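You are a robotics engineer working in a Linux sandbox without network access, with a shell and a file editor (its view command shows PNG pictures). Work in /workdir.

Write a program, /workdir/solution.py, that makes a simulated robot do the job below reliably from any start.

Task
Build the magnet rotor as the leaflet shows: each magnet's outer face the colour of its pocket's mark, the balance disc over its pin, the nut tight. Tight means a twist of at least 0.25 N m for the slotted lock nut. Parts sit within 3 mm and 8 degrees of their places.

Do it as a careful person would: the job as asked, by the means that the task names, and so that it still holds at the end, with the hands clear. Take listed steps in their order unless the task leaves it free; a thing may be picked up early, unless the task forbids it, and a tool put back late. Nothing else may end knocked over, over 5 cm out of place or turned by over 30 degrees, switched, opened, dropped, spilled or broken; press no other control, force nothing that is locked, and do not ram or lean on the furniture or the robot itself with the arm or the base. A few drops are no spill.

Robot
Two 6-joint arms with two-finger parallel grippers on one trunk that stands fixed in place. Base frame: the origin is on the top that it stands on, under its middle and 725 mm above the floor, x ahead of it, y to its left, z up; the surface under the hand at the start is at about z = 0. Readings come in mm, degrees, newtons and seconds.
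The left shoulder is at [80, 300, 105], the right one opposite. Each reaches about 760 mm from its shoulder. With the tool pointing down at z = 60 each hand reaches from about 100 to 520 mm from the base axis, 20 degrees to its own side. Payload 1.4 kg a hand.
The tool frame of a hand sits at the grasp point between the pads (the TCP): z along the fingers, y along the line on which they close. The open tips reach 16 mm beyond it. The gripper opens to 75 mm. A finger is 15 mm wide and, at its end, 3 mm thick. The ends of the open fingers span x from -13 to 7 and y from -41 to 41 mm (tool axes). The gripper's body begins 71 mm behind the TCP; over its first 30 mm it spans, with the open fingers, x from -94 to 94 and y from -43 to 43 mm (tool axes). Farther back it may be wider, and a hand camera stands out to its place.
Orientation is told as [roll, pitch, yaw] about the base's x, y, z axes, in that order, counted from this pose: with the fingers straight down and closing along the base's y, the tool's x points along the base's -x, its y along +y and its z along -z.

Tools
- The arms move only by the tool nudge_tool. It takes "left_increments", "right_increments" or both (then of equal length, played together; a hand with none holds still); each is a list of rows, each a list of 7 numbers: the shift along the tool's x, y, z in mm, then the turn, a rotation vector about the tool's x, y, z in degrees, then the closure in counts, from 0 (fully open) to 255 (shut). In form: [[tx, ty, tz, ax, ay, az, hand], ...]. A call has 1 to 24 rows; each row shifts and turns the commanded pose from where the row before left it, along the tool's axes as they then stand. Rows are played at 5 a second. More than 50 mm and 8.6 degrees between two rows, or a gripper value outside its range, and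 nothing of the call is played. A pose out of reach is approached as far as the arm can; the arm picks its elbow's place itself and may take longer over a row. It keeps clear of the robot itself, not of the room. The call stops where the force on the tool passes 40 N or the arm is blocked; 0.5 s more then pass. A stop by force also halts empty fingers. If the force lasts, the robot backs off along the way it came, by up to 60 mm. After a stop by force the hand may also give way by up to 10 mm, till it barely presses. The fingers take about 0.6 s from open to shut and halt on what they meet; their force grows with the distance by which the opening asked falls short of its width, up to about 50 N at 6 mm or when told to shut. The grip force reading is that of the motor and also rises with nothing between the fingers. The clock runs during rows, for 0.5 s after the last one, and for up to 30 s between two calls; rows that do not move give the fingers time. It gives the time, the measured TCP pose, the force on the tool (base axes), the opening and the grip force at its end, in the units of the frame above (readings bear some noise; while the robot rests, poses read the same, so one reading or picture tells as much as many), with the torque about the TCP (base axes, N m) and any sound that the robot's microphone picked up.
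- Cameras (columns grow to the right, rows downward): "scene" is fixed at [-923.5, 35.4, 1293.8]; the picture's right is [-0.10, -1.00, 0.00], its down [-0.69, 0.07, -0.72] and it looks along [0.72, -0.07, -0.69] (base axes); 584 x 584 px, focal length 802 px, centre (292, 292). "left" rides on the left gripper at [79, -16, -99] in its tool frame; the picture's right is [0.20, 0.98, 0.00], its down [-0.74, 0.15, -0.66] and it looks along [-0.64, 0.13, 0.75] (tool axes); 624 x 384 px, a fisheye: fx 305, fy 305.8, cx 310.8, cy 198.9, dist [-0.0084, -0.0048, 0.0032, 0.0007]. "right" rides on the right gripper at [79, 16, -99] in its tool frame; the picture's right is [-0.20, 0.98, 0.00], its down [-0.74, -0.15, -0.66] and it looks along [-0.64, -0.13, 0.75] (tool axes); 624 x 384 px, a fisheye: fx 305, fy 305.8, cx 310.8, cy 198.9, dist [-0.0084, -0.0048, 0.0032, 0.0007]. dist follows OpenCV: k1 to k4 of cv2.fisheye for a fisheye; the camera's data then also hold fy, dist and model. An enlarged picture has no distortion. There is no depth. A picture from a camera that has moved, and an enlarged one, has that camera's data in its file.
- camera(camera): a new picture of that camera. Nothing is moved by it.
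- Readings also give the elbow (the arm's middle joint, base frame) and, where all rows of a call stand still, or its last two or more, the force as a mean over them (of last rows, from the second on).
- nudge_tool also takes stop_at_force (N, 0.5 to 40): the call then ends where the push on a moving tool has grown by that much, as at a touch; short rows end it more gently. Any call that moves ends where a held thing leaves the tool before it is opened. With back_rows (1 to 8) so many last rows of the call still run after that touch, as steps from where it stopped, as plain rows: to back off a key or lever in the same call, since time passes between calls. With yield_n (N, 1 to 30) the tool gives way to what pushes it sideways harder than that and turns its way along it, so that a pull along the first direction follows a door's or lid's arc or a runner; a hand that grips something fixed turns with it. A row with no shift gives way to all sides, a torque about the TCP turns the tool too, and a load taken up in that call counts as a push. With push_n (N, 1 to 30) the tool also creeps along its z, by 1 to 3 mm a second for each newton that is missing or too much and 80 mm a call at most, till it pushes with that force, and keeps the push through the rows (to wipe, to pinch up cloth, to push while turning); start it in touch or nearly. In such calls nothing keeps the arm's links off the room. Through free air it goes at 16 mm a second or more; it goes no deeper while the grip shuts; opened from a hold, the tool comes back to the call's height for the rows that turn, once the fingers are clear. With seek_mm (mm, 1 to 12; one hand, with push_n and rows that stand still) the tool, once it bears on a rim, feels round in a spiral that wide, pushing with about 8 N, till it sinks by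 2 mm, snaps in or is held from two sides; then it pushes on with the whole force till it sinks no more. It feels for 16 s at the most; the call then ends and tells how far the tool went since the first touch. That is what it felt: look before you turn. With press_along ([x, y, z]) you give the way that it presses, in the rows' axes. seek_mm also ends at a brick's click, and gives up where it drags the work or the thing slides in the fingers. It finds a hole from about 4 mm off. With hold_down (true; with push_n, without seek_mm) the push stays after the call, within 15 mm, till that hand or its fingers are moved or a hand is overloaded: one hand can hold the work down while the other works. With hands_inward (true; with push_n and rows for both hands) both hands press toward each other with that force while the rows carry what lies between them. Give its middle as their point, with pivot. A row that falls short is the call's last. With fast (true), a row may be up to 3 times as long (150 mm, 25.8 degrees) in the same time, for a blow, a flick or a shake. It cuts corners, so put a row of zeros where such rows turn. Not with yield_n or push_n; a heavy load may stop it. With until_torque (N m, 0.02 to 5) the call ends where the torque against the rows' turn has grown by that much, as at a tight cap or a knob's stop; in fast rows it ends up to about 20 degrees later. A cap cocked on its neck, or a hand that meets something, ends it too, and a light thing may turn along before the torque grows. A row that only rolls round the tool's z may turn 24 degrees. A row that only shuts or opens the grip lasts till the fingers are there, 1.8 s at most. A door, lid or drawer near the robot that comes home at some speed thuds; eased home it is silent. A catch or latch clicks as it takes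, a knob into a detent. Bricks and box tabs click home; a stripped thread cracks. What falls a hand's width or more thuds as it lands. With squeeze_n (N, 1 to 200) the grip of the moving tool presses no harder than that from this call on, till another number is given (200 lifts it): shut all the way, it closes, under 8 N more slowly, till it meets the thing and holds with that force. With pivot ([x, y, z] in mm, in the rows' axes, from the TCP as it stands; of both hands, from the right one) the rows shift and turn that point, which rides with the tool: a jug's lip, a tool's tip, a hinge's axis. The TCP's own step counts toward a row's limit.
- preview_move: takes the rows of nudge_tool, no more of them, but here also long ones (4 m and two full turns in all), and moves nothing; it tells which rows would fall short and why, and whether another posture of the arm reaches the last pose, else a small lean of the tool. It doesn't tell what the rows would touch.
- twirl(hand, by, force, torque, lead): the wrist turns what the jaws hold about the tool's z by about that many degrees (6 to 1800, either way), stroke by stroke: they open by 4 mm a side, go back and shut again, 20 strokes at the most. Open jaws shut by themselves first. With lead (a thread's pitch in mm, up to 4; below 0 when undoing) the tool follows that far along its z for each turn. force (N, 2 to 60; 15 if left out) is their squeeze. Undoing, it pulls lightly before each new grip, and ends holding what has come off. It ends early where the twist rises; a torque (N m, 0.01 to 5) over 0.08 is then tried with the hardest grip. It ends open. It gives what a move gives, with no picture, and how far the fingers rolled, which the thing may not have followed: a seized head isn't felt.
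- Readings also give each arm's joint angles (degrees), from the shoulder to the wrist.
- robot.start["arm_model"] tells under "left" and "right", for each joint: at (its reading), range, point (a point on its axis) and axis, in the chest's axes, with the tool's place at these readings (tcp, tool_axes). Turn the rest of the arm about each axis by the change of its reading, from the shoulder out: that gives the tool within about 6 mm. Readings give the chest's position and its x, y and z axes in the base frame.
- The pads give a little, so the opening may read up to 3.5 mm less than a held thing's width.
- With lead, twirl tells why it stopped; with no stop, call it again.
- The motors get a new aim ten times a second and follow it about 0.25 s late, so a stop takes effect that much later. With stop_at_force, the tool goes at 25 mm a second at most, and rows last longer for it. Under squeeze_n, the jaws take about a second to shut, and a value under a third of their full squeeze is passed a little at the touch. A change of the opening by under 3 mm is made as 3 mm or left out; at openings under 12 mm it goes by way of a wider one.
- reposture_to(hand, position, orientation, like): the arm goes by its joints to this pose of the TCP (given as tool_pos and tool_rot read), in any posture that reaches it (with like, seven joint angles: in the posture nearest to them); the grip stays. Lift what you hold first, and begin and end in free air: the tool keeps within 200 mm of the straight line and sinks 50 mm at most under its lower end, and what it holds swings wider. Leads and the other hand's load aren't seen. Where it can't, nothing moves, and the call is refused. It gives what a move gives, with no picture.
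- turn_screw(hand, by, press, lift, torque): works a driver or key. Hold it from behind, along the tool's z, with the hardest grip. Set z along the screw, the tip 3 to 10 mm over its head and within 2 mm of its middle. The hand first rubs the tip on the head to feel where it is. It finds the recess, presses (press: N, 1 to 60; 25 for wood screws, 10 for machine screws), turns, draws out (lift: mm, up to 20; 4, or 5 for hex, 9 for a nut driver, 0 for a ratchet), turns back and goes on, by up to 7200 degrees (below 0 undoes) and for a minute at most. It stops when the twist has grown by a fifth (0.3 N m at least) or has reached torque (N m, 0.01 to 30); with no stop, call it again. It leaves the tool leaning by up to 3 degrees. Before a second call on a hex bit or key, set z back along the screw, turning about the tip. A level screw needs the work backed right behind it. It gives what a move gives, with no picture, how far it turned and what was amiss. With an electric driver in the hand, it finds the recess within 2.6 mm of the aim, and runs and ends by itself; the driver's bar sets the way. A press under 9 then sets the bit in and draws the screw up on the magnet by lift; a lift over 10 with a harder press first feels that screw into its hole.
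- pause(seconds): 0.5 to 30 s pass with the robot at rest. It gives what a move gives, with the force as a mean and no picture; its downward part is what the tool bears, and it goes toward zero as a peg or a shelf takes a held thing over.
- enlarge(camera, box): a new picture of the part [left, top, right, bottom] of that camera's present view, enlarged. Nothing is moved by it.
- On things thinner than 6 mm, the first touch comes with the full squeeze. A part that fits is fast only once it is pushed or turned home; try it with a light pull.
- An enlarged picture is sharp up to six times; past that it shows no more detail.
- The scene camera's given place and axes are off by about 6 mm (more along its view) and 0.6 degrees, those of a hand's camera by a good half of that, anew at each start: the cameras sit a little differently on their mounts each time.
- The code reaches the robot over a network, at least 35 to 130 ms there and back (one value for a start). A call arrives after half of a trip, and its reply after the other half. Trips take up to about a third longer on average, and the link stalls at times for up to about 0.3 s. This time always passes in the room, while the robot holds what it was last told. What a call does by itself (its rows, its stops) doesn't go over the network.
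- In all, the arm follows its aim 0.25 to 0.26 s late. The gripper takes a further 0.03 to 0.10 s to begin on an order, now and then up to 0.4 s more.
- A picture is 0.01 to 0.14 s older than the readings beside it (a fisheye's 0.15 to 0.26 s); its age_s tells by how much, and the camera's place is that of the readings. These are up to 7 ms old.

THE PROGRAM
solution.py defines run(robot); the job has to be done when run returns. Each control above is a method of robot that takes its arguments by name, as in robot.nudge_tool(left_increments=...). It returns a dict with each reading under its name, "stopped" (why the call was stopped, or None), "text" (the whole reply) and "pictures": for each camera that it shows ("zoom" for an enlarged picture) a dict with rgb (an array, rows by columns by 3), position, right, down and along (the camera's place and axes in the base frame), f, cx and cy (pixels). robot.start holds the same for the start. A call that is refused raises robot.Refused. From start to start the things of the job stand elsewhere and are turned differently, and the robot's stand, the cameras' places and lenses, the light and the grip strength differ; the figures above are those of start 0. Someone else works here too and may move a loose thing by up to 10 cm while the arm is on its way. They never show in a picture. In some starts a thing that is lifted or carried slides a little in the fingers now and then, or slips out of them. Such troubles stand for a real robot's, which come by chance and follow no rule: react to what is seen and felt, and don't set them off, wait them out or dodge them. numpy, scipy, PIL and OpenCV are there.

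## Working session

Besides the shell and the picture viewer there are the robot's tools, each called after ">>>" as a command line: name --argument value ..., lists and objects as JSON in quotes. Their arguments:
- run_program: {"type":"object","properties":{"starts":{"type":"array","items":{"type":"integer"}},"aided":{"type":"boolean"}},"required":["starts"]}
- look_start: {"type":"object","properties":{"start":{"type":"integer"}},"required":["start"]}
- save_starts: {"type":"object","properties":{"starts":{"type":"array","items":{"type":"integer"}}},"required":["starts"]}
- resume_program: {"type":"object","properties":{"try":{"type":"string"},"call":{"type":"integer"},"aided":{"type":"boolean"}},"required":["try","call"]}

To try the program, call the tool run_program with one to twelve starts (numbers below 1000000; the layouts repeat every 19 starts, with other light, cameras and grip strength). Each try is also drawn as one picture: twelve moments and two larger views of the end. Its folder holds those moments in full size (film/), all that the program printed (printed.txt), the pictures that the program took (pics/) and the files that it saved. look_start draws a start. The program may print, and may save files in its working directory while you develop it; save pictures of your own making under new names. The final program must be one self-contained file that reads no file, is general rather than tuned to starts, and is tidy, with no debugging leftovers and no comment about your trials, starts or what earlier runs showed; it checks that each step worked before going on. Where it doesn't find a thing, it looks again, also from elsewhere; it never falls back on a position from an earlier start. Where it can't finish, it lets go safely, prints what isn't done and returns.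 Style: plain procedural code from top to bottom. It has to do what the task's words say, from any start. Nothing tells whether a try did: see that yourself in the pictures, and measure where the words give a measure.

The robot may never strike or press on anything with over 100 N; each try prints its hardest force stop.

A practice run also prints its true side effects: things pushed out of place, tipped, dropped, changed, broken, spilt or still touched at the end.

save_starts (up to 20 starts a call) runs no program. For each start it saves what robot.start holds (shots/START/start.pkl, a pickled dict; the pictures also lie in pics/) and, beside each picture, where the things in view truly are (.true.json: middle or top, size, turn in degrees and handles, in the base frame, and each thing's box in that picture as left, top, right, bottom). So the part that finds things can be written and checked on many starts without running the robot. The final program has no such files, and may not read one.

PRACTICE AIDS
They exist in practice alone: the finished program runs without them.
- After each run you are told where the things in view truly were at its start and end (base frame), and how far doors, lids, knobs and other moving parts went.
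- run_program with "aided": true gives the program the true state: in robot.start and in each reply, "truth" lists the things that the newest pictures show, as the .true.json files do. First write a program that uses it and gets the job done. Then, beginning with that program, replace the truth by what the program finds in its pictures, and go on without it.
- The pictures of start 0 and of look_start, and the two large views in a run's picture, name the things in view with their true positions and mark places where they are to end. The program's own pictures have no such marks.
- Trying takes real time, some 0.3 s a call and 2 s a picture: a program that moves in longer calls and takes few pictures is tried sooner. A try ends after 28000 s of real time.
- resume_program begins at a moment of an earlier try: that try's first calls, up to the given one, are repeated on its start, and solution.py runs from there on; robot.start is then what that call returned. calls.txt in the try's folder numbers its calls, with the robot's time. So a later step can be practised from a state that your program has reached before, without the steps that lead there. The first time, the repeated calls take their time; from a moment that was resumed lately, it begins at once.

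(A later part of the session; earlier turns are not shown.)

```bash
cd /workdir; sed -n 231,470p parts/p4_vision.py
```

```text
        kept = np.argsort(-scores.max(1))[:int(count)]
        poses = trials[10 * kept + scores[kept].argmax(1)]
    return poses[0] @ frame(-BAR.middle), *areas(poses[:1])[0]


def pin_detail(view, T):
    """How much fine detail shows where a pin on T's x axis would stand out from the plain top; None if hidden."""
    points = np.vstack([ring(radius, z, 8) for radius in (1.2, 2.5) for z in np.arange(1, PIN_TOP + 1, 1.5)])
    points, eye = points + [PIN_RADIUS, 0, 0], carry(inv(T), view.pose[:3, 3])
    backdrop = points + (points - eye) * points[:, 2:] / (eye[2] - points[:, 2:])
    uv = project(view, carry(T, points))
    clear = (norm(backdrop, axis=1) < 36) & in_sight(backdrop, eye, [drum(13.5, 0, SHAFT_TOP + 1, 12)], 0)
    clear &= inside(view, uv) & in_sight(carry(T, points), view.pose[:3, 3], view.bodies, 2)
    if clear.sum() < 20:
        return None
    fine, coarse = (cv2.GaussianBlur(np.log(view.features[..., 0]), (0, 0), blur * scale_at(view, T[:3, 3]))
                    for blur in (0.2, 1.2))
    return sample(abs(fine - coarse), uv[clear]).mean()


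def hole_turn(view, T):
    """By how much the small hole of a disc at T lies turned from its x axis; None if it doesn't show."""
    angles = np.arange(0, 360, 0.5)
    spots = np.vstack([ring(1.8, PLATE_TOP, 12), ring(4.4, PLATE_TOP, 12)]) + [PIN_RADIUS, 0, 0]
    points = carry(T, spots @ turn(2, -angles))
    uv = project(view, points)
    bodies = view.bodies + [carry(T, drum(21, PLATE_TOP, HUB_TOP))]
    seen = inside(view, uv) & in_sight(points, view.pose[:3, 3], bodies, 0.3)
    values = sample(view.features, uv)
    steps = contrast(values[:, :12] - values[:, 12:], ANY, values[:, 12:, 0])
    score = np.percentile(steps * seen[:, :12] * seen[:, 12:], 30, axis=1)
    near = abs(wrap(angles - angles[score.argmax()])) < 8
    say('hole', score.max(), score[~near].max(), angles[score.argmax()])
    if score.max() < max(0.04, 2 * score[~near].max()):
        return None
    weights = (score - score.max() / 2).clip(0) * near
    return heading(weights @ ring(1, 0, len(angles)))


# ---------------------------------------------------------------- measuring

def calibrate_camera(cell, arm):
    """Find where the camera truly sits from the outline of the open fingers, and its cast from their grey."""
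    T = tool(arm)
    edges = finger_edges(arm.width)
    view = close_up(cell, arm, carry(T, edges[:, :3]), 8)
    view.bodies = []
    shifts = grid(1.0, 10, 10, 7) * [1, 1, 2] @ view.pose[:3, :3].T
    guess = best_match(view, lambda eye: edges, [T], shifts, 1.5)
    seen, quality = fit_edges(view, lambda eye: edges, guess, (9, 9, 9, 0.01, 0.01, 0.01), (2, 1.2, 0.8))
    if quality > 0.7:
        arm.mount = inv(seen) @ T @ arm.mount
        spots = [(x, side * arm.width / 2, z) for x in (-4, 0, 4) for z in (-4, 0, 4, 8) for side in (-1, 1)]
        red, _, blue = sample(view.rgb, project(view, carry(seen, spots))).mean(0)
        arm.warmth += np.log(red / blue)
    return quality > 0.7


def levelled(T, height):
    return flat([*T[:2, 3], height], heading(T[:3, 0]))


def calibrate_arms(cell):
    """Fit the joints' errors to all that has been seen: things stand level, and the core stays put."""
    side, q, seen, level, tilt_error, core = (np.array([getattr(sighting, name) for sighting in cell.sightings])
                                              for name in ("side", "q", "seen", "level", "tilt_error", "core"))
    error = 0.3 + norm(seen[:, :3, 3], axis=1) / 250

    def placings(errors):
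        poses = [true_pose(arm, q, own) for arm, own in zip(cell.arms, errors.reshape(2, 9))]
        return np.where(side[:, None, None], poses[1], poses[0]) @ seen

    def misses(errors):
        T = placings(errors)
        parts = [errors / np.tile([2.0] * 6 + [0.7] * 3, 2), (T[:, 2, 3] - level) / error,
                 np.degrees(T[:, 0, 2]) / tilt_error, np.degrees(T[:, 1, 2]) / tilt_error]
        if core.any():
            middle = np.average(T[core], axis=0, weights=error[core]**-2)
            parts += [((T[core, :2, 3] - middle[:2, 3]) / error[core, None]).ravel(),
                      np.degrees(T[core, :3, 0] @ middle[:3, 1]) / 0.5]
        return np.concatenate(parts)

    errors = least_squares(misses, np.concatenate([arm.errors for arm in cell.arms]), loss="soft_l1", f_scale=2).x
    cell.arms[0].errors, cell.arms[1].errors = errors.reshape(2, 9)
    for sighting, T in zip(cell.sightings, placings(errors)):
        if sighting.thing.sighting is sighting:
            sighting.thing.pose = levelled(T, sighting.level)
    for thing in cell.things:
        if thing.holder is not None:
            thing.pose = thing.holder.pose @ thing.slot


def new_thing(kind, pose=None, holder=None):
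    """A thing that rides on a holder or on the core has its slot there; a handled one may lie anyhow."""
    return Record(kind=kind, pose=pose, holder=holder, slot=None, handled=kind is BAR, sighting=None, view=None,
                  hole_shows=False)


def squared_up(kind, T):
    """A pose with the axis that is nearly upright, if there is one, made quite so."""
    axis = T[:3, abs(T[2, :3]).argmax()]
    tilt = np.cross(axis * np.sign(axis[2]), UP)
    R = Rotation.from_rotvec(tilt * (norm(tilt) < 0.12)).as_matrix()
    return frame(carry(T, kind.middle), R @ T[:3, :3]) @ frame(-kind.middle)


def note(cell, arm, thing, T):
    """Take in that a thing's view shows it at T. Returns that pose by the improved calibration.

    For planning, a loose thing is lifted out of whatever it seems to have sunk into.
    """
    if thing.handled:
        T = squared_up(thing.kind, T)
        thing.pose = raised(T, np.clip(-gaps(carry(T, thing.kind.hull), obstacles(cell, arm, thing)).min(), 0, 4))
        return T
    kind, seen = thing.kind, inv(tool(arm)) @ T
    thing.sighting = Record(thing=thing, side=cell.arms.index(arm), q=joints(arm, arm.reading), seen=seen,
                            level=kind.level, tilt_error=kind.tilt_error, core=kind is CORE)
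    cell.sightings.append(thing.sighting)
    calibrate_arms(cell)
    change = tool(arm) @ seen @ inv(T)
    thing.view.pose, thing.view.bodies = change @ thing.view.pose, [carry(change, body) for body in thing.view.bodies]
    return change @ T


def all_of(cell, kind):
    return [thing for thing in cell.things if thing.kind is kind]


def riders(cell, holder):
    return [thing for thing in cell.things if thing.holder is holder]


def model_of(cell, thing):
    if thing.kind is not HOLDER:
        return thing.kind.edges
    return lambda eye: holder_edges(eye, [magnet.slot[:3, 3] for magnet in riders(cell, thing)])


def locate(view, thing, model, guesses, span):
    """Fit a thing within a span of one of these poses. Returns its pose and the quality of the fit.

    An arm that is not yet calibrated misjudges the distance, so nearer and farther are tried as well.
    """
    spacing, tilt = max(2.0, span / 12), 8 if thing.handled else 4
    shifts = np.pad(grid(spacing, span, span), ((0, 0), (0, 1)))
    spread = (3, 3, 3, 6, 6, 6) if thing.kind is BAR else (20, 20, 15, tilt, tilt, 10 if thing.kind.period else 0.01)
    ray, fits = guesses[0][:3, 3] - view.pose[:3, 3], []
    for farther in (0,) if thing.handled else (0, -0.04, 0.04, -0.08, 0.08, -0.12, 0.12):
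        guess = best_match(view, model, [shifted(T, farther * ray) for T in guesses], shifts, spacing)
        fits.append(fit_edges(view, model, guess, spread, (2 * spacing, 3, 2, 1.2, 0.8)))
        if not 0.2 < fits[-1][1] < 0.8:
            break
    return max(fits, key=lambda fit: fit[1])


def measure(cell, arm, thing, span=14.0):
    """The pose of a thing as seen from where the arm is; None if it isn't there."""
    kind = thing.kind
    points = carry(thing.pose, kind.hull)
    if arm.load is not None:
        points = np.vstack([points, carry(tool(arm) @ arm.hold, arm.load.kind.hull)])
    view = close_up(cell, arm, points, span)
    if view is None:
        return None
    if arm.load is not None:
        measure_load(cell, arm, view)
    thing.view = behind(view, view.bodies + screens(cell, thing))
    guesses = [spun(thing.pose, kind.middle, yaw) for yaw in ((-6, -3, 0, 3, 6) if kind.period else [0])]
    T, quality = locate(thing.view, thing, model_of(cell, thing), guesses, span)
    coloured = kind is not BAR or (painted(thing.view, T) or 0) > 0.6
    return note(cell, arm, thing, T) if quality > 0.55 and coloured else None


def measure_on_shaft(cell, thing, core):
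    """Find the disc or the nut on the shaft in the core's latest view. Tells whether it is there."""
    view, model = cell.core.view, thing.kind.edges
    view = behind(view, view.bodies[:4] + core_bodies(cell))
    yaw = heading((inv(core) @ thing.pose)[:3, 0])
    heights = np.arange(0 if thing.kind is DISC else HUB_TOP, 42, 1.0)
    guess = best_match(view, model, [core @ flat((0, 0, 0), yaw)], np.outer(heights, core[:3, 2]), 1.5)
    T, quality = fit_edges(view, model, guess, (0.7, 0.7, 4, 2, 2, 0.01))
    slot = inv(core) @ T
    say('on shaft', thing.kind.name, quality, step_between(np.eye(4), slot), _true(thing.kind.name))
    if quality < 0.5 or norm(slot[:2, 3]) > 3:
        return False
    angle = hole_turn(view, T) if thing.kind is DISC else None
    thing.holder, thing.slot = cell.core, flat(slot[2, 3] * UP, yaw + (angle or 0))
    thing.hole_shows = angle is not None
    thing.pose = cell.core.pose @ thing.slot
    return True


def viewpoints(cell, arm, thing, nearest=115):
    """Joint readings for looking at a thing, each from another side than those before, and not too slantwise."""
    middle, q = carry(thing.pose, thing.kind.middle), np.zeros((0, 6))
    for distance in nearest + np.array([0, 55, 125, 205]):
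        poses = np.array([frame(middle, leaning(yaw, lean)) @ frame((0, 0, -distance))
                          for yaw in range(0, 360, 20) for lean in (0, 12, 24, 36, 48)])
        more = joints_for(arm, poses)
        easy = (comfort(cell, arm, poses, OPEN) > 15) & (abs(more[:, 4]) < 40) & (abs(more[:, 5]) < 100)
        q = np.vstack([q, more[easy & (clearance(cell, arm, more + arm.errors[:6], OPEN) > 25)]])
        if len(q) > 5:
            break
    sights = (true_pose(arm, q) @ arm.mount)[:, :3, 3] - middle
    sights /= norm(sights, axis=1, keepdims=True)
    chosen = [norm(q[:, 4:] * [3, 1], axis=1).argmin()] if len(q) else []
    while 0 < len(chosen) < min(6, len(q)):
        chosen.append((norm(sights[:, None] - sights[chosen], axis=2).min(1) * (sights[:, 2] - 0.3)).argmax())
    return list(q[chosen])


def measure_load(cell, arm, view):
    """Refresh how the load sits in the fingers, and note that it has been seen there.

    The soft pads let it tilt a little, and it may have slid along the tool's x and z or turned about its y.
    """
    T, hold = tool(arm), arm.gripped

    def model(eye):
        return placed(arm.load.kind.edges(carry(inv(hold), eye)), hold)

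    bare = behind(view, view.bodies[:4] + core_bodies(cell))
    seen, quality = fit_edges(bare, model, T, (0.7, 0.4, 0.5, 1.2, 0.8, 0.6))
    step = step_between(T, seen)
    if quality < 0.65 or norm(step[:3]) > 1.5 or abs(step[4]) > 1.5:
        pad = frame((0, 0, 10))
        poses = [T @ pad @ frame(R=turn(1, pitch)) @ inv(pad) for pitch in range(-24, 25, 3)]
        shifts = (grid(1.0, 10, 0, 10) + [0, 0, 4]) @ T[:3, :3].T
        slid, better = fit_edges(bare, model, T, (3, 0.4, 3, 1.2, 5, 0.6), start=best_match(bare, model, poses, shifts, 1.5))
        say('slid?', quality, step, better, step_between(T, slid))
        if better > max(0.6, quality):
            seen, quality = slid, better
            arm.gripped = inv(T) @ seen @ hold
    if quality > 0.55:
        arm.hold, arm.load_seen = inv(T) @ seen @ hold, True
        view.bodies[4] = carry(T @ arm.hold, arm.load.kind.hull)
```

```bash
cd /workdir; cat parts/p5_search.py
```

```text
# ---------------------------------------------------------------- searching

CELL = 4.0
BENCH = np.pad(grid(CELL, 420, 640) + [360, 0], ((0, 0), (0, 1))).reshape(211, 321, 3)


def bench_charts(view, height):
    """Two maps of a level plane, 1 for yes, -1 for no and 0 where unseen: unlike the bench; red or blue."""
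    points = BENCH + height * UP
    uv = project(view, points)
    seen = inside(view, uv) & in_sight(points, view.pose[:3, 3], view.bodies, 2)
    red, green, blue = np.moveaxis(np.log(sample(cv2.blur(view.rgb, (2, 2)), uv) + 5), -1, 0)
    tint = np.dstack([(red - blue) / 2, green - (red + blue) / 2, green])
    greenish = seen & (tint[..., 1] > 0.09)
    if greenish.sum() < 500:
        return 0.0 * seen, 0.0 * seen
    warmer, greener, lighter = np.moveaxis(tint - np.median(tint[greenish], axis=0), -1, 0)
    unlike = np.maximum(np.hypot(warmer, greener) / 0.04 - 2.5, (-lighter - 0.65) / 0.15).clip(-1, 1)
    gaudy = np.float32(seen & (abs(warmer) > 0.17) & (greener < -0.2))
    gaudy = cv2.dilate(gaudy, cv2.getStructuringElement(cv2.MORPH_ELLIPSE, (7, 7)))
    return seen * unlike, 2 * cv2.GaussianBlur(gaudy, (0, 0), 1) - 1


def likeness(chart, within, around):
    """For each place on a map, how far it says yes at the points within and no at the points around."""
    kernel = np.zeros((151, 151), np.float32)
    for points, sign in ((within, 1), (around, -1)):
        np.add.at(kernel, tuple(np.round(points[:, :2] / CELL).astype(int).T + 75), sign / len(points) / 2)
    return cv2.filter2D(np.float32(chart), -1, kernel, borderType=cv2.BORDER_CONSTANT)


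def rings(*radii):
    return np.vstack([ring(radius, 0, 80) for radius in radii])


def peaks(score):
    """Up to three places on the bench, well apart, where a map is highest and above zero."""
    spots = []
    while score.max() > 0 and len(spots) < 3:
        spots.append(BENCH[np.unravel_index(score.argmax(), score.shape)])
        say('spot', spots[-1], score.max())
        score[norm(BENCH - spots[-1], axis=-1) < 60] = 0
    return spots


def likely_spots(cell, view, thing):
    """The places on the bench that look most like the core, a holder, the disc or the nut."""
    kind = thing.kind
    if thing.handled:
        scenery = [carry(other.pose, 1.06 * other.kind.hull) for other in cell.scenery]
        view = behind(view, view.bodies + core_bodies(cell) + scenery)
    unlike, gaudy = bench_charts(view, {CORE: CORE_TOP - 4, HOLDER: 25, DISC: 4, NUT: 7}[kind])
    if kind is CORE:
        return peaks(likeness(unlike, rings(25, 48), rings(70, 85)) + likeness(gaudy, rings(53), rings(20, 85)) - 1.1)
    if kind is HOLDER:
        return peaks(likeness(unlike, rings(25, 50), rings(85, 95)) + likeness(gaudy, rings(40), rings(85)) - 1.1)
    if kind is DISC:
        return peaks(likeness(unlike, rings(28, 42), rings(60, 66)) - 0.72 + 0.25 * thing.handled)
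    return peaks(likeness(unlike, rings(14), rings(32, 38)) - 0.75 + 0.25 * thing.handled)


def magnet_spots(cell, view, near, reach):
    """The places round a point, on the core or on the bench, that show red or blue which belongs to nothing known."""
    on_bench = cv2.fillConvexPoly(0 * cell.room, cv2.convexHull(cv2.findNonZero(np.uint8(cell.room > 20))), 1)
    on_core = norm((BENCH - cell.core.pose[:3, 3])[..., :2], axis=-1) < 75
    spots = []
    for height, region in ((CORE_TOP + 6, on_core), (14, on_bench)):
        colours, telling = strange_colours(cell, view, BENCH + height * UP)
        area = CELL**2 * np.float32(abs(colours) * telling * region * (norm(BENCH - near, axis=-1) < reach))
        spots += [spot + height * UP for spot in peaks(121 * cv2.blur(area, (11, 11)) - 100)]
    return spots


def resting(kind, spot, R):
    """The pose of a thing that rests in this attitude with its middle over a spot."""
    T = frame(spot, R) @ frame(-kind.middle)
    return raised(T, spot[2] - carry(T, kind.hull)[:, 2].min())


def attitudes(thing):
    """The ways in which a thing may stand; one that was dropped may lean on another."""
    ways = [turn(2, yaw) for yaw in np.arange(0, thing.kind.period or 1, 6)]
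    return ways + [turn(2, yaw) @ turn(1, tilt) for yaw in range(0, 360, 30) for tilt in (12, 24)] * thing.handled


def slot_colours(view, T):
    return [painted(view, T @ flat(slot), 22) for slot in SLOTS]


def fit_holder(view, holder, T):
    """A holder's outline is nearly square, so its magnets decide how it stands. Returns its pose and the fit's quality."""
    turned = locate(view, holder, holder_edges, [T @ flat((0, 0, 0), 90)], 8)[0]
    T = max(T, turned, key=lambda T: norm([colour or 0 for colour in slot_colours(view, T)]))
    slots = [slot for slot, colour in zip(SLOTS, slot_colours(view, T)) if abs(colour or 0) > 0.3]
    if not slots:
        return T, 0.0
    return locate(view, holder, lambda eye: holder_edges(eye, slots), [spun(T, (0, 0, 0), yaw) for yaw in (-4, 0, 4)], 12)


def read_slots(cell, holder, T):
    """Note which slots of a holder, just seen at T, bear a magnet, and which way round."""
    say('slots', slot_colours(holder.view, T))
    for slot, colour in zip(SLOTS, slot_colours(holder.view, T)):
        known = [magnet for magnet in riders(cell, holder) if apart(magnet.slot, slot) < 1]
        if colour is not None and abs(colour) > 0.6:
            magnet = known[0] if known else new_thing(BAR, holder=holder)
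            magnet.slot = flat(slot, 180 * (colour < 0))
            magnet.pose = holder.pose @ magnet.slot
            cell.things += [] if known else [magnet]
        elif colour is not None and abs(colour) < 0.15 and known:
            cell.things.remove(known[0])


def read_pockets(cell, T):
    """Note which pockets of the core, just seen at T, have a magnet flush in them, the right way round.

    Returns how well each pocket bears that out; None for one that is hidden.
    """
    view = behind(cell.core.view, cell.core.view.bodies + core_bodies(cell)[1:])
    colours = [painted(view, T @ pocket(index, -MAGNET[2]), MAGNET[2]) for index in range(8)]
    say('pockets', [c if c is None else round(float(c), 2) for c in colours])
    cell.filled |= {index for index, colour in enumerate(colours) if colour is not None and colour > 0.6}
    return colours


def count_magnets(cell):
    """Keep no more magnets on the missing list than are unaccounted for, and at least one if any is."""
    if len(cell.filled) + len(all_of(cell, BAR)) > 8:
        for magnet in all_of(cell, BAR):
            if magnet.holder is None:
                mislay(cell, magnet, magnet.pose)
    lacking = max(0, 8 - len(cell.filled) - len(all_of(cell, BAR)))
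    for magnet in [thing for thing in cell.missing if thing.kind is BAR][lacking:]:
        cell.missing.remove(magnet)
    if lacking and not cell.missing:
        cell.missing.append(new_thing(BAR, min(all_of(cell, HOLDER), key=lambda holder: len(riders(cell, holder))).pose))


def recover(cell, thing):
    cell.missing.remove(thing)
    cell.things.append(thing)


def plausible(cell, thing, T):
    """Whether a thing may truly lie as it was fitted, and isn't one that is known already."""
    if thing.handled:
        lowest = carry(T, thing.kind.hull)[:, 2].min()
        return -12 < lowest < (CORE_TOP + 25 if apart(T, cell.core.pose) < 75 else 52)
    twin = any(apart(T, other.pose) < 105 for other in all_of(cell, thing.kind))
    return abs(T[2, 3] - thing.kind.level) < 70 and T[2, 2] > 0.98 and not twin


def identify(cell, arm, thing, spot, span=0.0):
    """Look closely whether a missing thing is at this spot, and take it in if so."""
    kind = thing.kind
    guesses = [resting(kind, spot, R) if thing.handled else frame(spot + kind.level * UP, R) for R in attitudes(thing)]
    span += 12 + kind.radius / 4
    view = close_up(cell, arm, carry(guesses[0], kind.hull), span + 15 * thing.handled + 4)
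    if view is None:
        return False
    view = behind(view, view.bodies + core_bodies(cell))
    T, quality = locate(view, thing, kind.edges, guesses, span)
    if kind is HOLDER:
        T, quality = fit_holder(view, thing, T)
    say('identify', kind.name, quality, T[:3, 3], T[2, :3], _true(kind.name, T[:3, 3]))
    if quality < (0.62 if thing.handled else 0.7) or not plausible(cell, thing, T):
        return False
    recover(cell, thing)
    thing.view = view
    read_details(cell, thing, note(cell, arm, thing, T))
    return True


def read_details(cell, thing, T):
    """Read a holder's slots, the core's pockets or the disc's hole. Returns the pose, the disc's with x to the hole."""
    if thing.kind is HOLDER:
        read_slots(cell, thing, T)
    if thing.kind is CORE:
        read_pockets(cell, T)
    spin = flat((0, 0, 0), (hole_turn(thing.view, T) or 0) if thing.kind is DISC else 0)
    thing.pose = thing.pose @ spin
    if thing.sighting is not None:
        thing.sighting.seen = thing.sighting.seen @ spin
    return T @ spin


def look_in_fixtures(cell, arm, thing):
    """See whether a missing thing has come to sit in a slot, in a pocket or on the shaft. Tells whether it has."""
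    for base in [cell.core] + (all_of(cell, HOLDER) if thing.kind is BAR else []):
        T = measure(cell, arm, base, 20) if in_view(arm, base) else None
        if T is not None and thing.kind is BAR:
            read_details(cell, base, T)
            count_magnets(cell)
        elif T is not None and measure_on_shaft(cell, thing, T):
            recover(cell, thing)
        if thing not in cell.missing:
            return True
    return False


def scan(cell, arm, things):
    """Take a wide picture and follow up whatever in it may be one of these missing things."""
    picture = cell.robot.camera(camera=arm.name)["pictures"][arm.name]
    for thing in things:
        for spot in likely_spots(cell, hand_view(arm, picture), thing):
            taken = any(apart(spot, other.pose) < other.kind.radius * 0.8 for other in cell.things)
            if (thing.handled or not taken) and identify(cell, arm, thing, spot):
                break
    return picture


def make_out_magnet(cell, magnet, spot):
    """Look at a spot from several sides for a missing magnet, however it lies, and take it in. Tells whether it has."""
    space, clues = (grid(2.0, 64, 64, 40) + spot + 16 * UP).reshape(65, 65, 41, 3), []
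    for arm, q in stations(cell, new_thing(BAR, flat(spot - BAR.middle)), 130)[:6]:
        travel(cell, arm, q, OPEN)
        if look_in_fixtures(cell, arm, magnet):
            return True
        view = close_up(cell, arm, space[::64, ::64, ::40].reshape(-1, 3))
        clues.append((view.pose[:3, 3], *strange_colours(cell, view, space)))
        if len(clues) < 3:
            continue
        T, hits, misses = fit_colours(cell, space, clues)
        say('colours', spot, carry(T, BAR.middle), T[2, :3], hits, misses, _true('magnet', carry(T, BAR.middle)))
        if (hits > 100).sum() >= 2 and hits.sum() > 4 * misses.sum() and plausible(cell, magnet, T):
            magnet.pose = either_way(T)[0]
            if measure(cell, arm, magnet, 8) is not None:
                recover(cell, magnet)
                return True
    return False


def lookouts(cell, arm, swings):
    """Joint readings high above the bench with the camera looking down."""
    inward = -np.sign(arm.foot[1])
    q = np.array([[inward * swing, *PARKED[1:4], 30 * side, -108 * side] for side in (1, -1) for swing in swings[::side]])
    return q[clearance(cell, arm, q, OPEN) > 30]


def find_leaflet(chart):
    """The leaflet's pose, by its lower edge and its two ends."""
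    def patch(ys, near, far):
        return np.array([(side * x, y, 0) for y in ys for x in range(near, far, 4) for side in (-1, 1)])

    within = np.vstack([patch((-84, -70), 0, 200), patch(range(-88, -60, 2), 170, 200)])
    around = np.vstack([patch((-108, -122), 0, 200), patch(range(-104, -76, 2), 225, 255)])
    scores = np.array([likeness(chart.clip(-1, 1), within @ turn(2, yaw).T, around @ turn(2, yaw).T)
                       for yaw in range(0, 360, 3)])
    step, *place = np.unravel_index(scores.argmax(), scores.shape)
    say('leaflet', BENCH[tuple(place)], 3 * step, scores.max())
    return flat(BENCH[tuple(place)], 3 * step)


def find_wall(charts, leaflet):
    """The pose of the wall behind the leaflet, by the step that its foot makes on the maps."""
    local = np.broadcast_to(carry(inv(leaflet), BENCH), charts.shape + (3,))
    seen, steps = (charts != 0) & (abs(local[..., 0]) > 250), []
    for yaw in range(-30, 31, 2):
        strips = (local[seen] @ turn(2, yaw)[:, 1] / CELL).clip(0, 109).astype(int)
        profile = np.bincount(strips, charts[seen], 110) / (np.bincount(strips, minlength=110) + 20)
        steps.append(np.convolve(profile, np.repeat([1, -1], 8), "same")[20:100])
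    step, strip = np.unravel_index(np.argmax(steps), np.shape(steps))
    say('wall', 2 * step - 30, CELL * (strip + 20), np.max(steps) / 8)
    return leaflet @ flat((0, 0, 0), 2 * step - 30) @ frame((0, CELL * (strip + 20), 0))


def survey(cell):
    """Look over the whole bench with both hands; note where it is bare, and what the arms must keep clear of."""
    shots = []
    for arm in cell.arms:
        for q in lookouts(cell, arm, (10, 40, 70)):
            travel(cell, arm, q, OPEN)
            known = cell.core in cell.things
            shots.append((arm, arm.reading, scan(cell, arm, list(cell.missing))))
            if known and in_view(arm, cell.core):
                measure(cell, arm, cell.core, 45)
    charts = np.array([bench_charts(hand_view(Record(**{**vars(arm), "reading": reading}), picture), 0)[0]
                       for arm, reading, picture in shots], np.float32)
    chart = (charts + charts.clip(max=0)).sum(0) / 2
    leaflet = find_leaflet(chart)
    cell.scenery = [new_thing(LEAFLET, leaflet), new_thing(WALL, find_wall(charts, leaflet))]
    cell.room = CELL * cv2.distanceTransform(np.uint8(cv2.blur(chart, (5, 5)) < -0.1), cv2.DIST_L2, 5)


def in_view(arm, thing):
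    T, points = tool(arm), carry(thing.pose, thing.kind.hull)
    camera = T @ arm.mount
    framed = inside(arm.lens, pixels(arm.lens, carry(inv(camera), points)))
    return np.mean(framed & in_sight(points, camera[:3, 3], [carry(T, body) for body in finger_bodies(arm.width)], 2)) > 0.9


def stations(cell, thing, nearest):
    """Arms and joint readings for looking at a thing, those of the nearer arm first."""
    arms = sorted(cell.arms, key=lambda arm: apart(arm.foot, thing.pose))
    return [(arm, q) for arm in arms for q in viewpoints(cell, arm, thing, nearest)]


def search_for(cell, thing):
    """Look for a missing thing: first round the place where it was last known to be, then everywhere.

    A magnet that doesn't show nearby is left for later while there are others, which may well hide it.
    """
    looks, hints, checked = [], [], []
    if thing.pose is not None:
        below = thing.pose[:3, 3] * [1, 1, 0]
        by_core = thing.handled and apart(below, cell.core.pose) < 110
        looks = stations(cell, cell.core if by_core else new_thing(thing.kind, flat(below)), 200)[:5]
        hints = [below] * thing.handled + [cell.core.pose[:3, 3]] * int(by_core)
    close_looks = len(looks)
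    for swings, arm in itertools.product(((-25, 25, 55), (10, 40, 70)), cell.arms):
        looks += [(arm, q) for q in lookouts(cell, arm, swings)]
    for count, (arm, q) in enumerate(looks):
        if count >= close_looks and thing.kind is BAR and all_of(cell, BAR):
            return
        travel(cell, arm, q, OPEN)
        if thing.handled and look_in_fixtures(cell, arm, thing):
            return
        if thing.kind is BAR:
            view = hand_view(arm, scan(cell, arm, []))
            for spot in magnet_spots(cell, view, below, 200 if count < close_looks else np.inf):
                if all(norm(spot - old) > 40 for old in checked) and make_out_magnet(cell, thing, spot):
                    return
                checked.append(spot)
        else:
            scan(cell, arm, [thing])
            if thing not in cell.missing or any(identify(cell, arm, thing, spot, 40) for spot in hints):
                return
    raise Trouble(f"the {thing.kind.name} is not to be found")


def search(cell):
    """Look for all that is missing, the magnets last."""
    for kind in (CORE, HOLDER, DISC, NUT, BAR):
        count_magnets(cell)
        for thing in list(cell.missing):
            if thing.kind is kind and thing in cell.missing:
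                search_for(cell, thing)
```

```bash
cd /workdir; cat parts/p6_handling.py
```

```text
# ---------------------------------------------------------------- planning grips

LYING = [turn(1, 90), turn(1, -90), turn(0, 90), turn(0, -90)]


def above_underside(pose, yaw):
    """Draw the tool back until its tips stop short of the magnet's side at this yaw."""
    down = turn(2, yaw)[:, 0]
    beyond = (carry(pose, TIP_CORNERS) @ down).max() + 0.8 - abs(down) @ MAGNET / 2
    return shifted(pose, -down * max(beyond, 0))


def grasp_of(kind, yaw, lean):
    """A way to grip a thing: the tool's pose in the thing's frame, the grip's width and the opening before it."""
    R = leaning(yaw, lean)
    if kind is BAR:
        pose, width = frame((MAGNET[2] - 7) * UP, R) @ frame((1, 0, -8)), MAGNET[0 if yaw % 180 else 1]
        pose = above_underside(pose, yaw + 180) if lean <= -40 else pose
    else:
        floor, width = (PLATE_TOP, 42.0) if kind is DISC else (0.0, 38.0)
        pose = frame((0, 0, 0), R) @ frame((-0.75, 0, -10))
        pose = raised(pose, floor + 2 - carry(pose, TIP_CORNERS)[:, 2].min())
    return Record(pose=pose, width=width, opening=width + 14, lean=lean)


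def end_grasp(yaw, lean):
    """A way to grip a magnet by its two ends when it lies with the side at this yaw underneath."""
    pose = frame(BAR.middle, turn(2, yaw + lean) @ turn(1, 90) @ turn(2, 90)) @ frame((1, 0, -12))
    return Record(pose=above_underside(pose, yaw), width=MAGNET[2], opening=MAGNET[2] + 14, lean=90)


def grasps_of(kind):
    """The grips with a lean of -40 and beyond are those for a magnet that lies on its side."""
    if kind is BAR:
        leans, yaws = [*range(-30, 51, 5), -40, -45, -50, -60, -75, -90, -105], range(0, 360, 90)
        return ([grasp_of(kind, yaw, lean) for yaw in yaws for lean in leans]
                + [end_grasp(yaw, lean) for yaw in yaws for lean in range(-30, 31, 15)])
    return [grasp_of(kind, yaw, lean) for yaw in range(0, 360, 10) for lean in range(-20, 51, 5)]


def hooks_of(kind):
    """Ways to set the shut fingertips into the bore of the disc or the nut."""
    tip = (kind.hull[:, 2].max() - 7) * UP
    return [Record(pose=frame(tip, leaning(yaw, lean) @ turn(2, roll)) @ frame((-0.75, 0, -16)), opening=0.0, lean=lean)
            for yaw in range(0, 360, 15) for lean in range(0, 51, 5) for roll in range(-90, 91, 45)]


def ease(cell, grasps, T, rise, spare=None):
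    """For each arm and each grasp, how easily a thing is gripped at T and lifted; zero if it can't be."""
    poses, openings = T @ np.array([grasp.pose for grasp in grasps]), np.array([grasp.opening for grasp in grasps])
    tilts = np.degrees(np.arccos(np.clip(-poses[:, 2, 2], -1, 1)))
    room = np.zeros((2, len(grasps)))
    for (side, arm), opening in itertools.product(enumerate(cell.arms), set(openings)):
        tried = (openings == opening) & (tilts < 56)
        room[side, tried] = comfort(cell, arm, poses[tried], opening, rise, spare)
    return np.where(room > 1, room.clip(max=15) + 16 - 0.3 * tilts, 0)


def frames_of(thing):
    """A lying magnet may be taken by either end."""
    return either_way(thing.pose) if thing.kind is BAR and thing.pose[2, 2] < 0.7 else [thing.pose]


def ease_on_bench(cell, grasps, thing, T):
    """The same on the bench, where a grip counts for less if it has been tried in vain or gives no view of the thing."""
    score, poses = ease(cell, grasps, T, HOVER, thing), T @ np.array([grasp.pose for grasp in grasps])
    for side, arm in enumerate(cell.arms):
        eyes = (raised(poses, HOVER) @ arm.mount)[:, :3, 3]
        doubts = 1.5 * ~in_sight(eyes, carry(T, thing.kind.middle), [] if thing.holder else screens(cell, thing), 3)
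        for old in arm.tried:
            doubts += norm((poses - old) * [1, 1, 1, 0.02], axis=(1, 2)) < 0.7
        score[side] = score[side].clip(max=32 / (1 + 2.5 * doubts))
    return score


def ease_of_taking(cell, grasps, thing):
    return np.max([ease_on_bench(cell, grasps, thing, T) for T in frames_of(thing)], axis=0)


def ease_of_giving(cell, grasps, thing, place):
    """The same for a place on the core, where the hand's camera must also have a fair view of the work."""
    rise = (30 if thing.kind is BAR else SHAFT_TOP + 20) - place[2, 3]
    score, mouth = ease(cell, grasps, cell.core.pose @ place, rise, thing), raised(place, -place[2, 3])
    for side, arm in enumerate(cell.arms):
        eyes = (mouth @ np.array([grasp.pose for grasp in grasps]) @ arm.mount)[:, :3, 3]
        slant = np.degrees(np.arctan2(norm(eyes[:, :2] - mouth[:2, 3], axis=1), eyes[:, 2]))
        score[side, (slant > 72) | (slant < 36) & (thing.kind is DISC)] = 0
        if thing.kind is BAR:
            hidden = ~in_sight(eyes, mouth[:3, 3], [drum(11, 0, SHAFT_TOP, 8)], 6)
            score[side] = np.where(hidden | (slant > 62), np.minimum(score[side], 8 + score[side] / 30), score[side])
    return score


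def best_of(cell, scores):
    """The place of the best score; after setbacks chance has a say, so that another way gets tried."""
    scores = np.where(scores > 0, scores + cell.chance.uniform(0, 3 * cell.setbacks, scores.shape), 0)
    return np.unravel_index(scores.argmax(), scores.shape)


def elbow_room(cell, thing, spots):
    """How far each spot on the bench is from the robot and from all that is known but this thing."""
    blocks = [[*row[:6], -50, 900] for arm in cell.arms for row in obstacles(cell, arm, thing) if row[6] < 0]
    return gaps(spots + 400 * UP, blocks)


def bare_spots(cell, thing, near):
    """Spots on the bench with room for a thing, nearest first."""
    need = thing.kind.radius + 25
    spots = BENCH[::9, ::9][cell.room[::9, ::9] > need]
    spots = spots[(elbow_room(cell, thing, spots) > need) & (spots[:, 0] > 120)]
    return sorted(spots, key=lambda spot: apart(spot, near))[:60]


def stages(cell, thing):
    """Poses on the bare bench in which a thing can be set down, those on its way to the core first."""
    sides = [np.eye(3)]
    if thing.kind is BAR and thing.pose[2, 2] < 0.7:
        sides += [max(LYING, key=lambda R: R[2] @ T[2, :3]) for T in frames_of(thing)]
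    spots = bare_spots(cell, thing, (thing.pose + cell.core.pose) / 2)
    return [resting(thing.kind, spot, turn(2, yaw) @ R) for spot in spots for R in sides for yaw in range(0, 360, 45)]


def choose_stage(cell, thing, grasps, take, give):
    """Where to set a thing down so that the next grip takes it further: the pose, and the ease of getting there."""
    if thing.pose[2, 2] < 0.7:
        give = np.maximum(give, [8 * (grasp.lean in (-45, -50)) for grasp in grasps])
    best, most = None, 0
    for T in stages(cell, thing):
        there = ease(cell, grasps, T, HOVER, thing)
        first = np.minimum(take, there)
        score = min(first.max(), np.minimum(there, give).max()) + first.max() / 100
        if score > most:
            best, most = (T, first), score
        if most > 0.85 * min(take.max(), give.max(), 28):
            break
    if best is None:
        if thing.handled and take.max() == 0:
            mislay(cell, thing, thing.pose)
        raise Trouble(f"no arm can handle the {thing.kind.name} where it is")
    return best


def best_stroke(cell, thing, low, high):
    """The arm, the grasp and the range of its yaw for turning a thing on the shaft, between two heights."""
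    yaws, strokes, scores = np.arange(0, 720, 5), [], []
    for arm, lean in itertools.product(cell.arms, range(0, 41, 5)):
        grasp = grasp_of(thing.kind, 0, lean)
        poses = cell.core.pose @ frame(low * UP, turn(2, yaws)) @ grasp.pose
        fit = comfort(cell, arm, poses, grasp.opening, high - low, thing) > 6
        for first, beyond in np.flatnonzero(np.diff(np.r_[0, fit, 0])).reshape(-1, 2):
            strokes.append(Record(arm=arm, grasp=grasp, low=yaws[first], high=yaws[beyond - 1]))
            scores.append((min(yaws[beyond - 1] - yaws[first], 200) - lean) / 5)
    if max(scores, default=0) < 5:
        raise Trouble(f"no arm can turn the {thing.kind.name}")
    return strokes[best_of(cell, np.array(scores))[0]]


# ---------------------------------------------------------------- handling

def sight(cell, arm, thing):
    """The pose of a thing on the bench as seen from where the arm is; if it isn't there, it counts as missing."""
    base = thing.holder or thing
    T = measure(cell, arm, base)
    T = measure(cell, arm, base, 35) if T is None else T
    if T is None:
        mislay(cell, base, base.pose)
        raise Trouble(f"the {base.kind.name} is not where it was")
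    T = read_details(cell, base, T)
    if thing not in cell.things:
        raise Trouble("the magnet is not in its slot")
    return T if base is thing else T @ thing.slot


def sight_core(cell, arm):
    core = measure(cell, arm, cell.core)
    core = measure(cell, arm, cell.core, 30) if core is None else core
    if core is None:
        raise Trouble("the core is out of sight")
    return core


def sight_on_shaft(cell, arm, thing):
    """The core's pose, with the slot of a thing on its shaft measured anew."""
    core = sight_core(cell, arm)
    if not measure_on_shaft(cell, thing, core):
        mislay(cell, thing, thing.pose)
        raise Trouble(f"the {thing.kind.name} does not show on the shaft")
    return core


def shut_on(cell, arm, goal, grasp, name):
    """Go to a pose and shut the fingers there on a thing. Returns by how much the pose was missed."""
    glide(cell, arm, goal, rest=1)
    settle(cell, arm, goal, 1.2)
    off = step_between(goal, tool(arm))
    if norm(off[:3]) < 4:
        set_opening(cell, arm, 0)
    say('grip', off, 'width', arm.width)
    if not -3.5 < arm.width - grasp.width < 1.5:
        set_opening(cell, arm, grasp.opening)
        raise Trouble(f"the fingers did not close on the {name}")
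    return off


def grip(cell, arm, thing, grasp, T):
    """Come down on a thing at T and take hold of it."""
    float_to(cell, arm, raised(T @ grasp.pose, 22))
    off = shut_on(cell, arm, T @ grasp.pose, grasp, thing.kind.name)
    arm.load, arm.load_seen, arm.grasp, arm.bare_sag = thing, False, grasp, arm.sag.copy()
    arm.hold = arm.gripped = frame(-off[:3] * [0.5, 0, 0.7]) @ inv(grasp.pose)
    thing.holder, thing.sighting, thing.handled = None, None, True


def approach(cell, arm, thing, grasp):
    """Bring the hand over a thing, ready for this grasp. Returns the thing's pose as seen from there."""
    planned = thing.pose
    arm.tried.append(planned @ grasp.pose)
    travel(cell, arm, joints_for(arm, raised(planned @ grasp.pose, HOVER)), grasp.opening)
    T = sight(cell, arm, thing)
    if apart(T, planned) > 20 or norm(step_between(planned, T)[3:]) > 12:
        raise Trouble(f"the {thing.kind.name} lies otherwise than thought")
    return T


def pick(cell, side, thing, grasp):
    """Pick a thing up from the bench or from its holder, and lift it. Returns the arm."""
    arm = cell.arms[side]
    thing.pose = max(frames_of(thing), key=lambda T: ease_on_bench(cell, [grasp], thing, T)[side, 0])
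    say('pick', thing.kind.name, arm.name, thing.pose[:3, 3], 'lean', grasp.lean, 'width', grasp.width)
    T = approach(cell, arm, thing, grasp)
    grip(cell, arm, thing, grasp, T)
    float_to(cell, arm, raised(T @ grasp.pose, HOVER), 8)
    return arm


def rake(cell, thing):
    """Slide a disc or nut that lies too far out or too close in for a grip to a better place, by its bore."""
    hooks, grasps = hooks_of(thing.kind), grasps_of(thing.kind)
    for spot in bare_spots(cell, thing, thing.pose):
        way = np.linspace(thing.pose[:3, 3], spot, 13)
        poses, room = [shifted(thing.pose, point - way[0]) for point in way], elbow_room(cell, thing, way)
        if room.min() >= min(room[0], thing.kind.radius) and ease(cell, grasps, poses[-1], HOVER, thing).max() > 18:
            scores = np.min([ease_on_bench(cell, hooks, thing, T) for T in poses[::4]], axis=0)
            if scores.max() > 0:
                break
    else:
        raise Trouble(f"no arm reaches the {thing.kind.name}")
    side, index = best_of(cell, scores)
    arm = cell.arms[side]
    say('rake', arm.name, way[0], spot, scores.max(), hooks[index].pose[:3, 2], joints(arm, poses[0] @ hooks[index].pose))
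    park(cell, arm)
    hooked = approach(cell, arm, thing, hooks[index]) @ hooks[index].pose
    thing.pose, thing.sighting, thing.handled = poses[-1], None, True
    float_to(cell, arm, raised(hooked, 20))
    pressed = raised(hooked, -hooks[index].lean / 4)       # or leaning fingers would ride up over the rim
    glide(cell, arm, pressed, 5, rest=1)
    say('hooked', step_between(hooked, tool(arm)), tool(arm)[:3, 3] - hooked[:3, 3])
    swing(cell, arm, [joints_for(arm, shifted(pressed, point - way[0])) for point in way], 8, rest=1)
    say('dragged', tool(arm)[:3, 3] - hooked[:3, 3] - spot + way[0])
    float_to(cell, arm, raised(shifted(hooked, spot - way[0]), HOVER))
    sight(cell, arm, thing)


def load_offset(arm, T):
    return step_between(T, tool(arm) @ arm.hold)


def on_shaft(cell, T):
    return apart(T, cell.core.pose) < 9 and T[2, 3] < CORE_TOP + SHAFT_TOP - 2


def let_go(cell, arm, rise):
    """Take the pressure off, open the fingers and draw the hand up."""
    glide(cell, arm, tool(arm))
    thing, arm.load, arm.sag = arm.load, None, arm.bare_sag
    thing.pose = tool(arm) @ arm.hold
    if on_shaft(cell, thing.pose):
        thing.holder, thing.slot = cell.core, inv(cell.core.pose) @ thing.pose
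    set_opening(cell, arm, arm.grasp.width + 9)
    glide(cell, arm, raised(tool(arm), rise), rest=2)


def put_down(cell, arm, T):
    """Set the load on the bench."""
    thing = arm.load
    travel(cell, arm, joints_for(arm, raised(T @ inv(arm.hold), 35)))
    measure_load(cell, arm, close_up(cell, arm, carry(tool(arm) @ arm.hold, thing.kind.hull), 14))
    float_to(cell, arm, raised(T @ inv(arm.hold), 14), 8)
    glide(cell, arm, raised(T @ inv(arm.hold), -8), 2.5, rest=1)
    say('put down', load_offset(arm, T), _seen(arm, T))
    let_go(cell, arm, HOVER)
    thing.pose = shifted(T, (thing.pose - T)[:3, 3] * [1, 1, 0])


def fetch(cell, thing, places, costs=0):
    """Get a thing into a hand that can take it to one of these places on the core. Returns the arm and the place.

    Where no single grip will do, the thing is set down on the bench and gripped anew.
    """
    grasps = grasps_of(thing.kind)
    for _ in range(4):
        take = ease_of_taking(cell, grasps, thing)
        give = np.array([ease_of_giving(cell, grasps, thing, place) for place in places])
        direct = np.minimum(take, give)
        say('fetch', take.max(), give.max(), direct.max())
        if take.max() < 9 and thing.kind is not BAR:
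            rake(cell, thing)
            continue
        if direct.max() > 7:
            number, side, index = best_of(cell, np.where(direct > 7, direct + 20 - np.reshape(costs, (-1, 1, 1)), 0))
            return pick(cell, side, thing, grasps[index]), places[number]
        stage, scores = choose_stage(cell, thing, grasps, take, give.max(0))
        say('stage', stage[:3, 3], stage[2, :3], scores.max())
        side, index = best_of(cell, scores)
        put_down(cell, pick(cell, side, thing, grasps[index]), stage)
    raise Trouble(f"no grip takes the {thing.kind.name} to the core")


def line_up(cell, arm, place, tolerance):
    """Bring the load by sight to a place in the core's frame. Returns the core's pose as last seen."""
    for _ in range(4):
        core = sight_core(cell, arm)
        off, goal = load_offset(arm, core @ place), core @ place @ inv(arm.hold)
        say('line up', off, step_between(arm.gripped, arm.hold), _seen(arm, place))
        if not within_reach(cell, arm, goal) or arm.load.kind is BAR and not arm.load_seen:
            raise Trouble(f"the {arm.load.kind.name} sits badly in the fingers")
        if norm(off[:2]) < tolerance and abs(off[2]) < 2.5 and norm(off[3:]) < 2:
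            break
        if norm(off[:3]) > 3:
            float_to(cell, arm, goal, 6)
        settle(cell, arm, goal, 0.7 * tolerance, arm.hold[:3, 3])
    return core


def give_way(arm, q, force):
    """Degrees by which the soft joints yield to a force on the load."""
    T = links(arm, q + 0.01 * np.vstack([np.zeros(6), np.eye(6)]))[2] @ arm.hold
    levers = (T[1:, :3, 3] - T[0, :3, 3]) / np.radians(0.01) / 1000
    return np.degrees(levers @ force / STIFFNESS)


def skid_of(arm):
    """How far the load would skid along a rim for each millimetre that the hand is pressed down on it."""
    q = joints(arm, arm.reading)
    way = ((links(arm, q + give_way(arm, q, UP))[2] - links(arm, q)[2]) @ arm.hold)[:3, 3]
    return way / way[2] * [1, 1, 0]


def feel_round(cell, arm, T):
    """Press the load lightly on a rim and lead it in a spiral round the tool pose T."""
    spiral = np.tile(ring(1, 0, 8), (3, 1)) * np.linspace(2.7, 8, 24)[:, None]
    q = joints_for(arm, np.array([T, *(shifted(T, step) for step in spiral), T]))
    swing(cell, arm, q + give_way(arm, q[0], -2.5 * UP), 30)


def enter(cell, arm, mouth, above, tolerance):
    """Take the load to a mouth, given in the core's frame, and lower it in; where it lands on the rim, feel round."""
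    travel(cell, arm, joints_for(arm, cell.core.pose @ raised(mouth, above) @ inv(arm.hold)))
    for attempt in range(6):
        aim = -1.4 * skid_of(arm) @ (cell.core.pose @ mouth)[:3, :3] + cell.chance.normal(0, 0.3 * attempt, 3) * [1, 1, 0]
        goal = line_up(cell, arm, mouth @ frame(aim + 3.5 * UP), tolerance) @ mouth
        glide(cell, arm, goal @ frame(aim - 7 * UP) @ inv(arm.hold), 3.5, rest=1)
        say('enter', attempt, aim, load_offset(arm, goal))
        if load_offset(arm, goal)[2] > -3.5:
            feel_round(cell, arm, goal @ inv(arm.hold))
            say('  felt', load_offset(arm, goal))
        if load_offset(arm, goal)[2] < -2:
            glide(cell, arm, goal @ frame(-12 * UP) @ inv(arm.hold), 3.5, rest=1)
        core = sight_core(cell, arm)
        off = load_offset(arm, core @ mouth)
        say('  seen', off, _seen(arm, mouth))
        if off[2] < -6 and norm(off[:2]) < 4:
            return core
        glide(cell, arm, raised(tool(arm), 4 - off[2]), 4, rest=1)
    raise Trouble(f"the {arm.load.kind.name} does not go in")


def hand_yaw(stroke, axis):
    middle = (stroke.low + stroke.high) / 2
    return middle + wrap(heading((inv(axis) @ tool(stroke.arm))[:3, 1]) - 90 - middle)


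def stroke_pose(stroke, axis, yaw, height=0.0):
    return axis @ flat(height * UP, yaw) @ stroke.grasp.pose


def sweep(cell, stroke, axis, yaw, lead=0.0, pace=8.0):
    """Take the hand round the shaft from where it is to this yaw, sinking by the lead for each turn."""
    start = hand_yaw(stroke, axis)
    corners = [joints_for(stroke.arm, stroke_pose(stroke, axis, angle, lead * (angle - stroke.high) / 360))
               for angle in np.linspace(start, yaw, 2 + int(abs(yaw - start) / 7))[1:]]
    swing(cell, stroke.arm, corners, 30.0, pace, rest=2)


def free_hands(cell):
    """Draw back from whatever is near, and set down what is held."""
    for arm in cell.arms:
        if arm.load is not None and on_shaft(cell, tool(arm) @ arm.hold):
            let_go(cell, arm, 0)
        rises = [rise for rise in (15, 30, 45, 60) if slack(arm, raised(tool(arm), rise)) > 0]
        if rises and tool(arm)[2, 3] < CORE_TOP + SHAFT_TOP + 30:
            glide(cell, arm, raised(tool(arm), max(rises)), rest=1)
        if arm.load is not None:
            thing = arm.load
            thing.pose = tool(arm) @ arm.hold
            grasps = [Record(pose=inv(arm.hold), opening=arm.grasp.opening, lean=0)]
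            take = np.array([[20.0 * (other is arm)] for other in cell.arms])
            put_down(cell, arm, choose_stage(cell, thing, grasps, take, take)[0])
            mislay(cell, thing, thing.pose)
```

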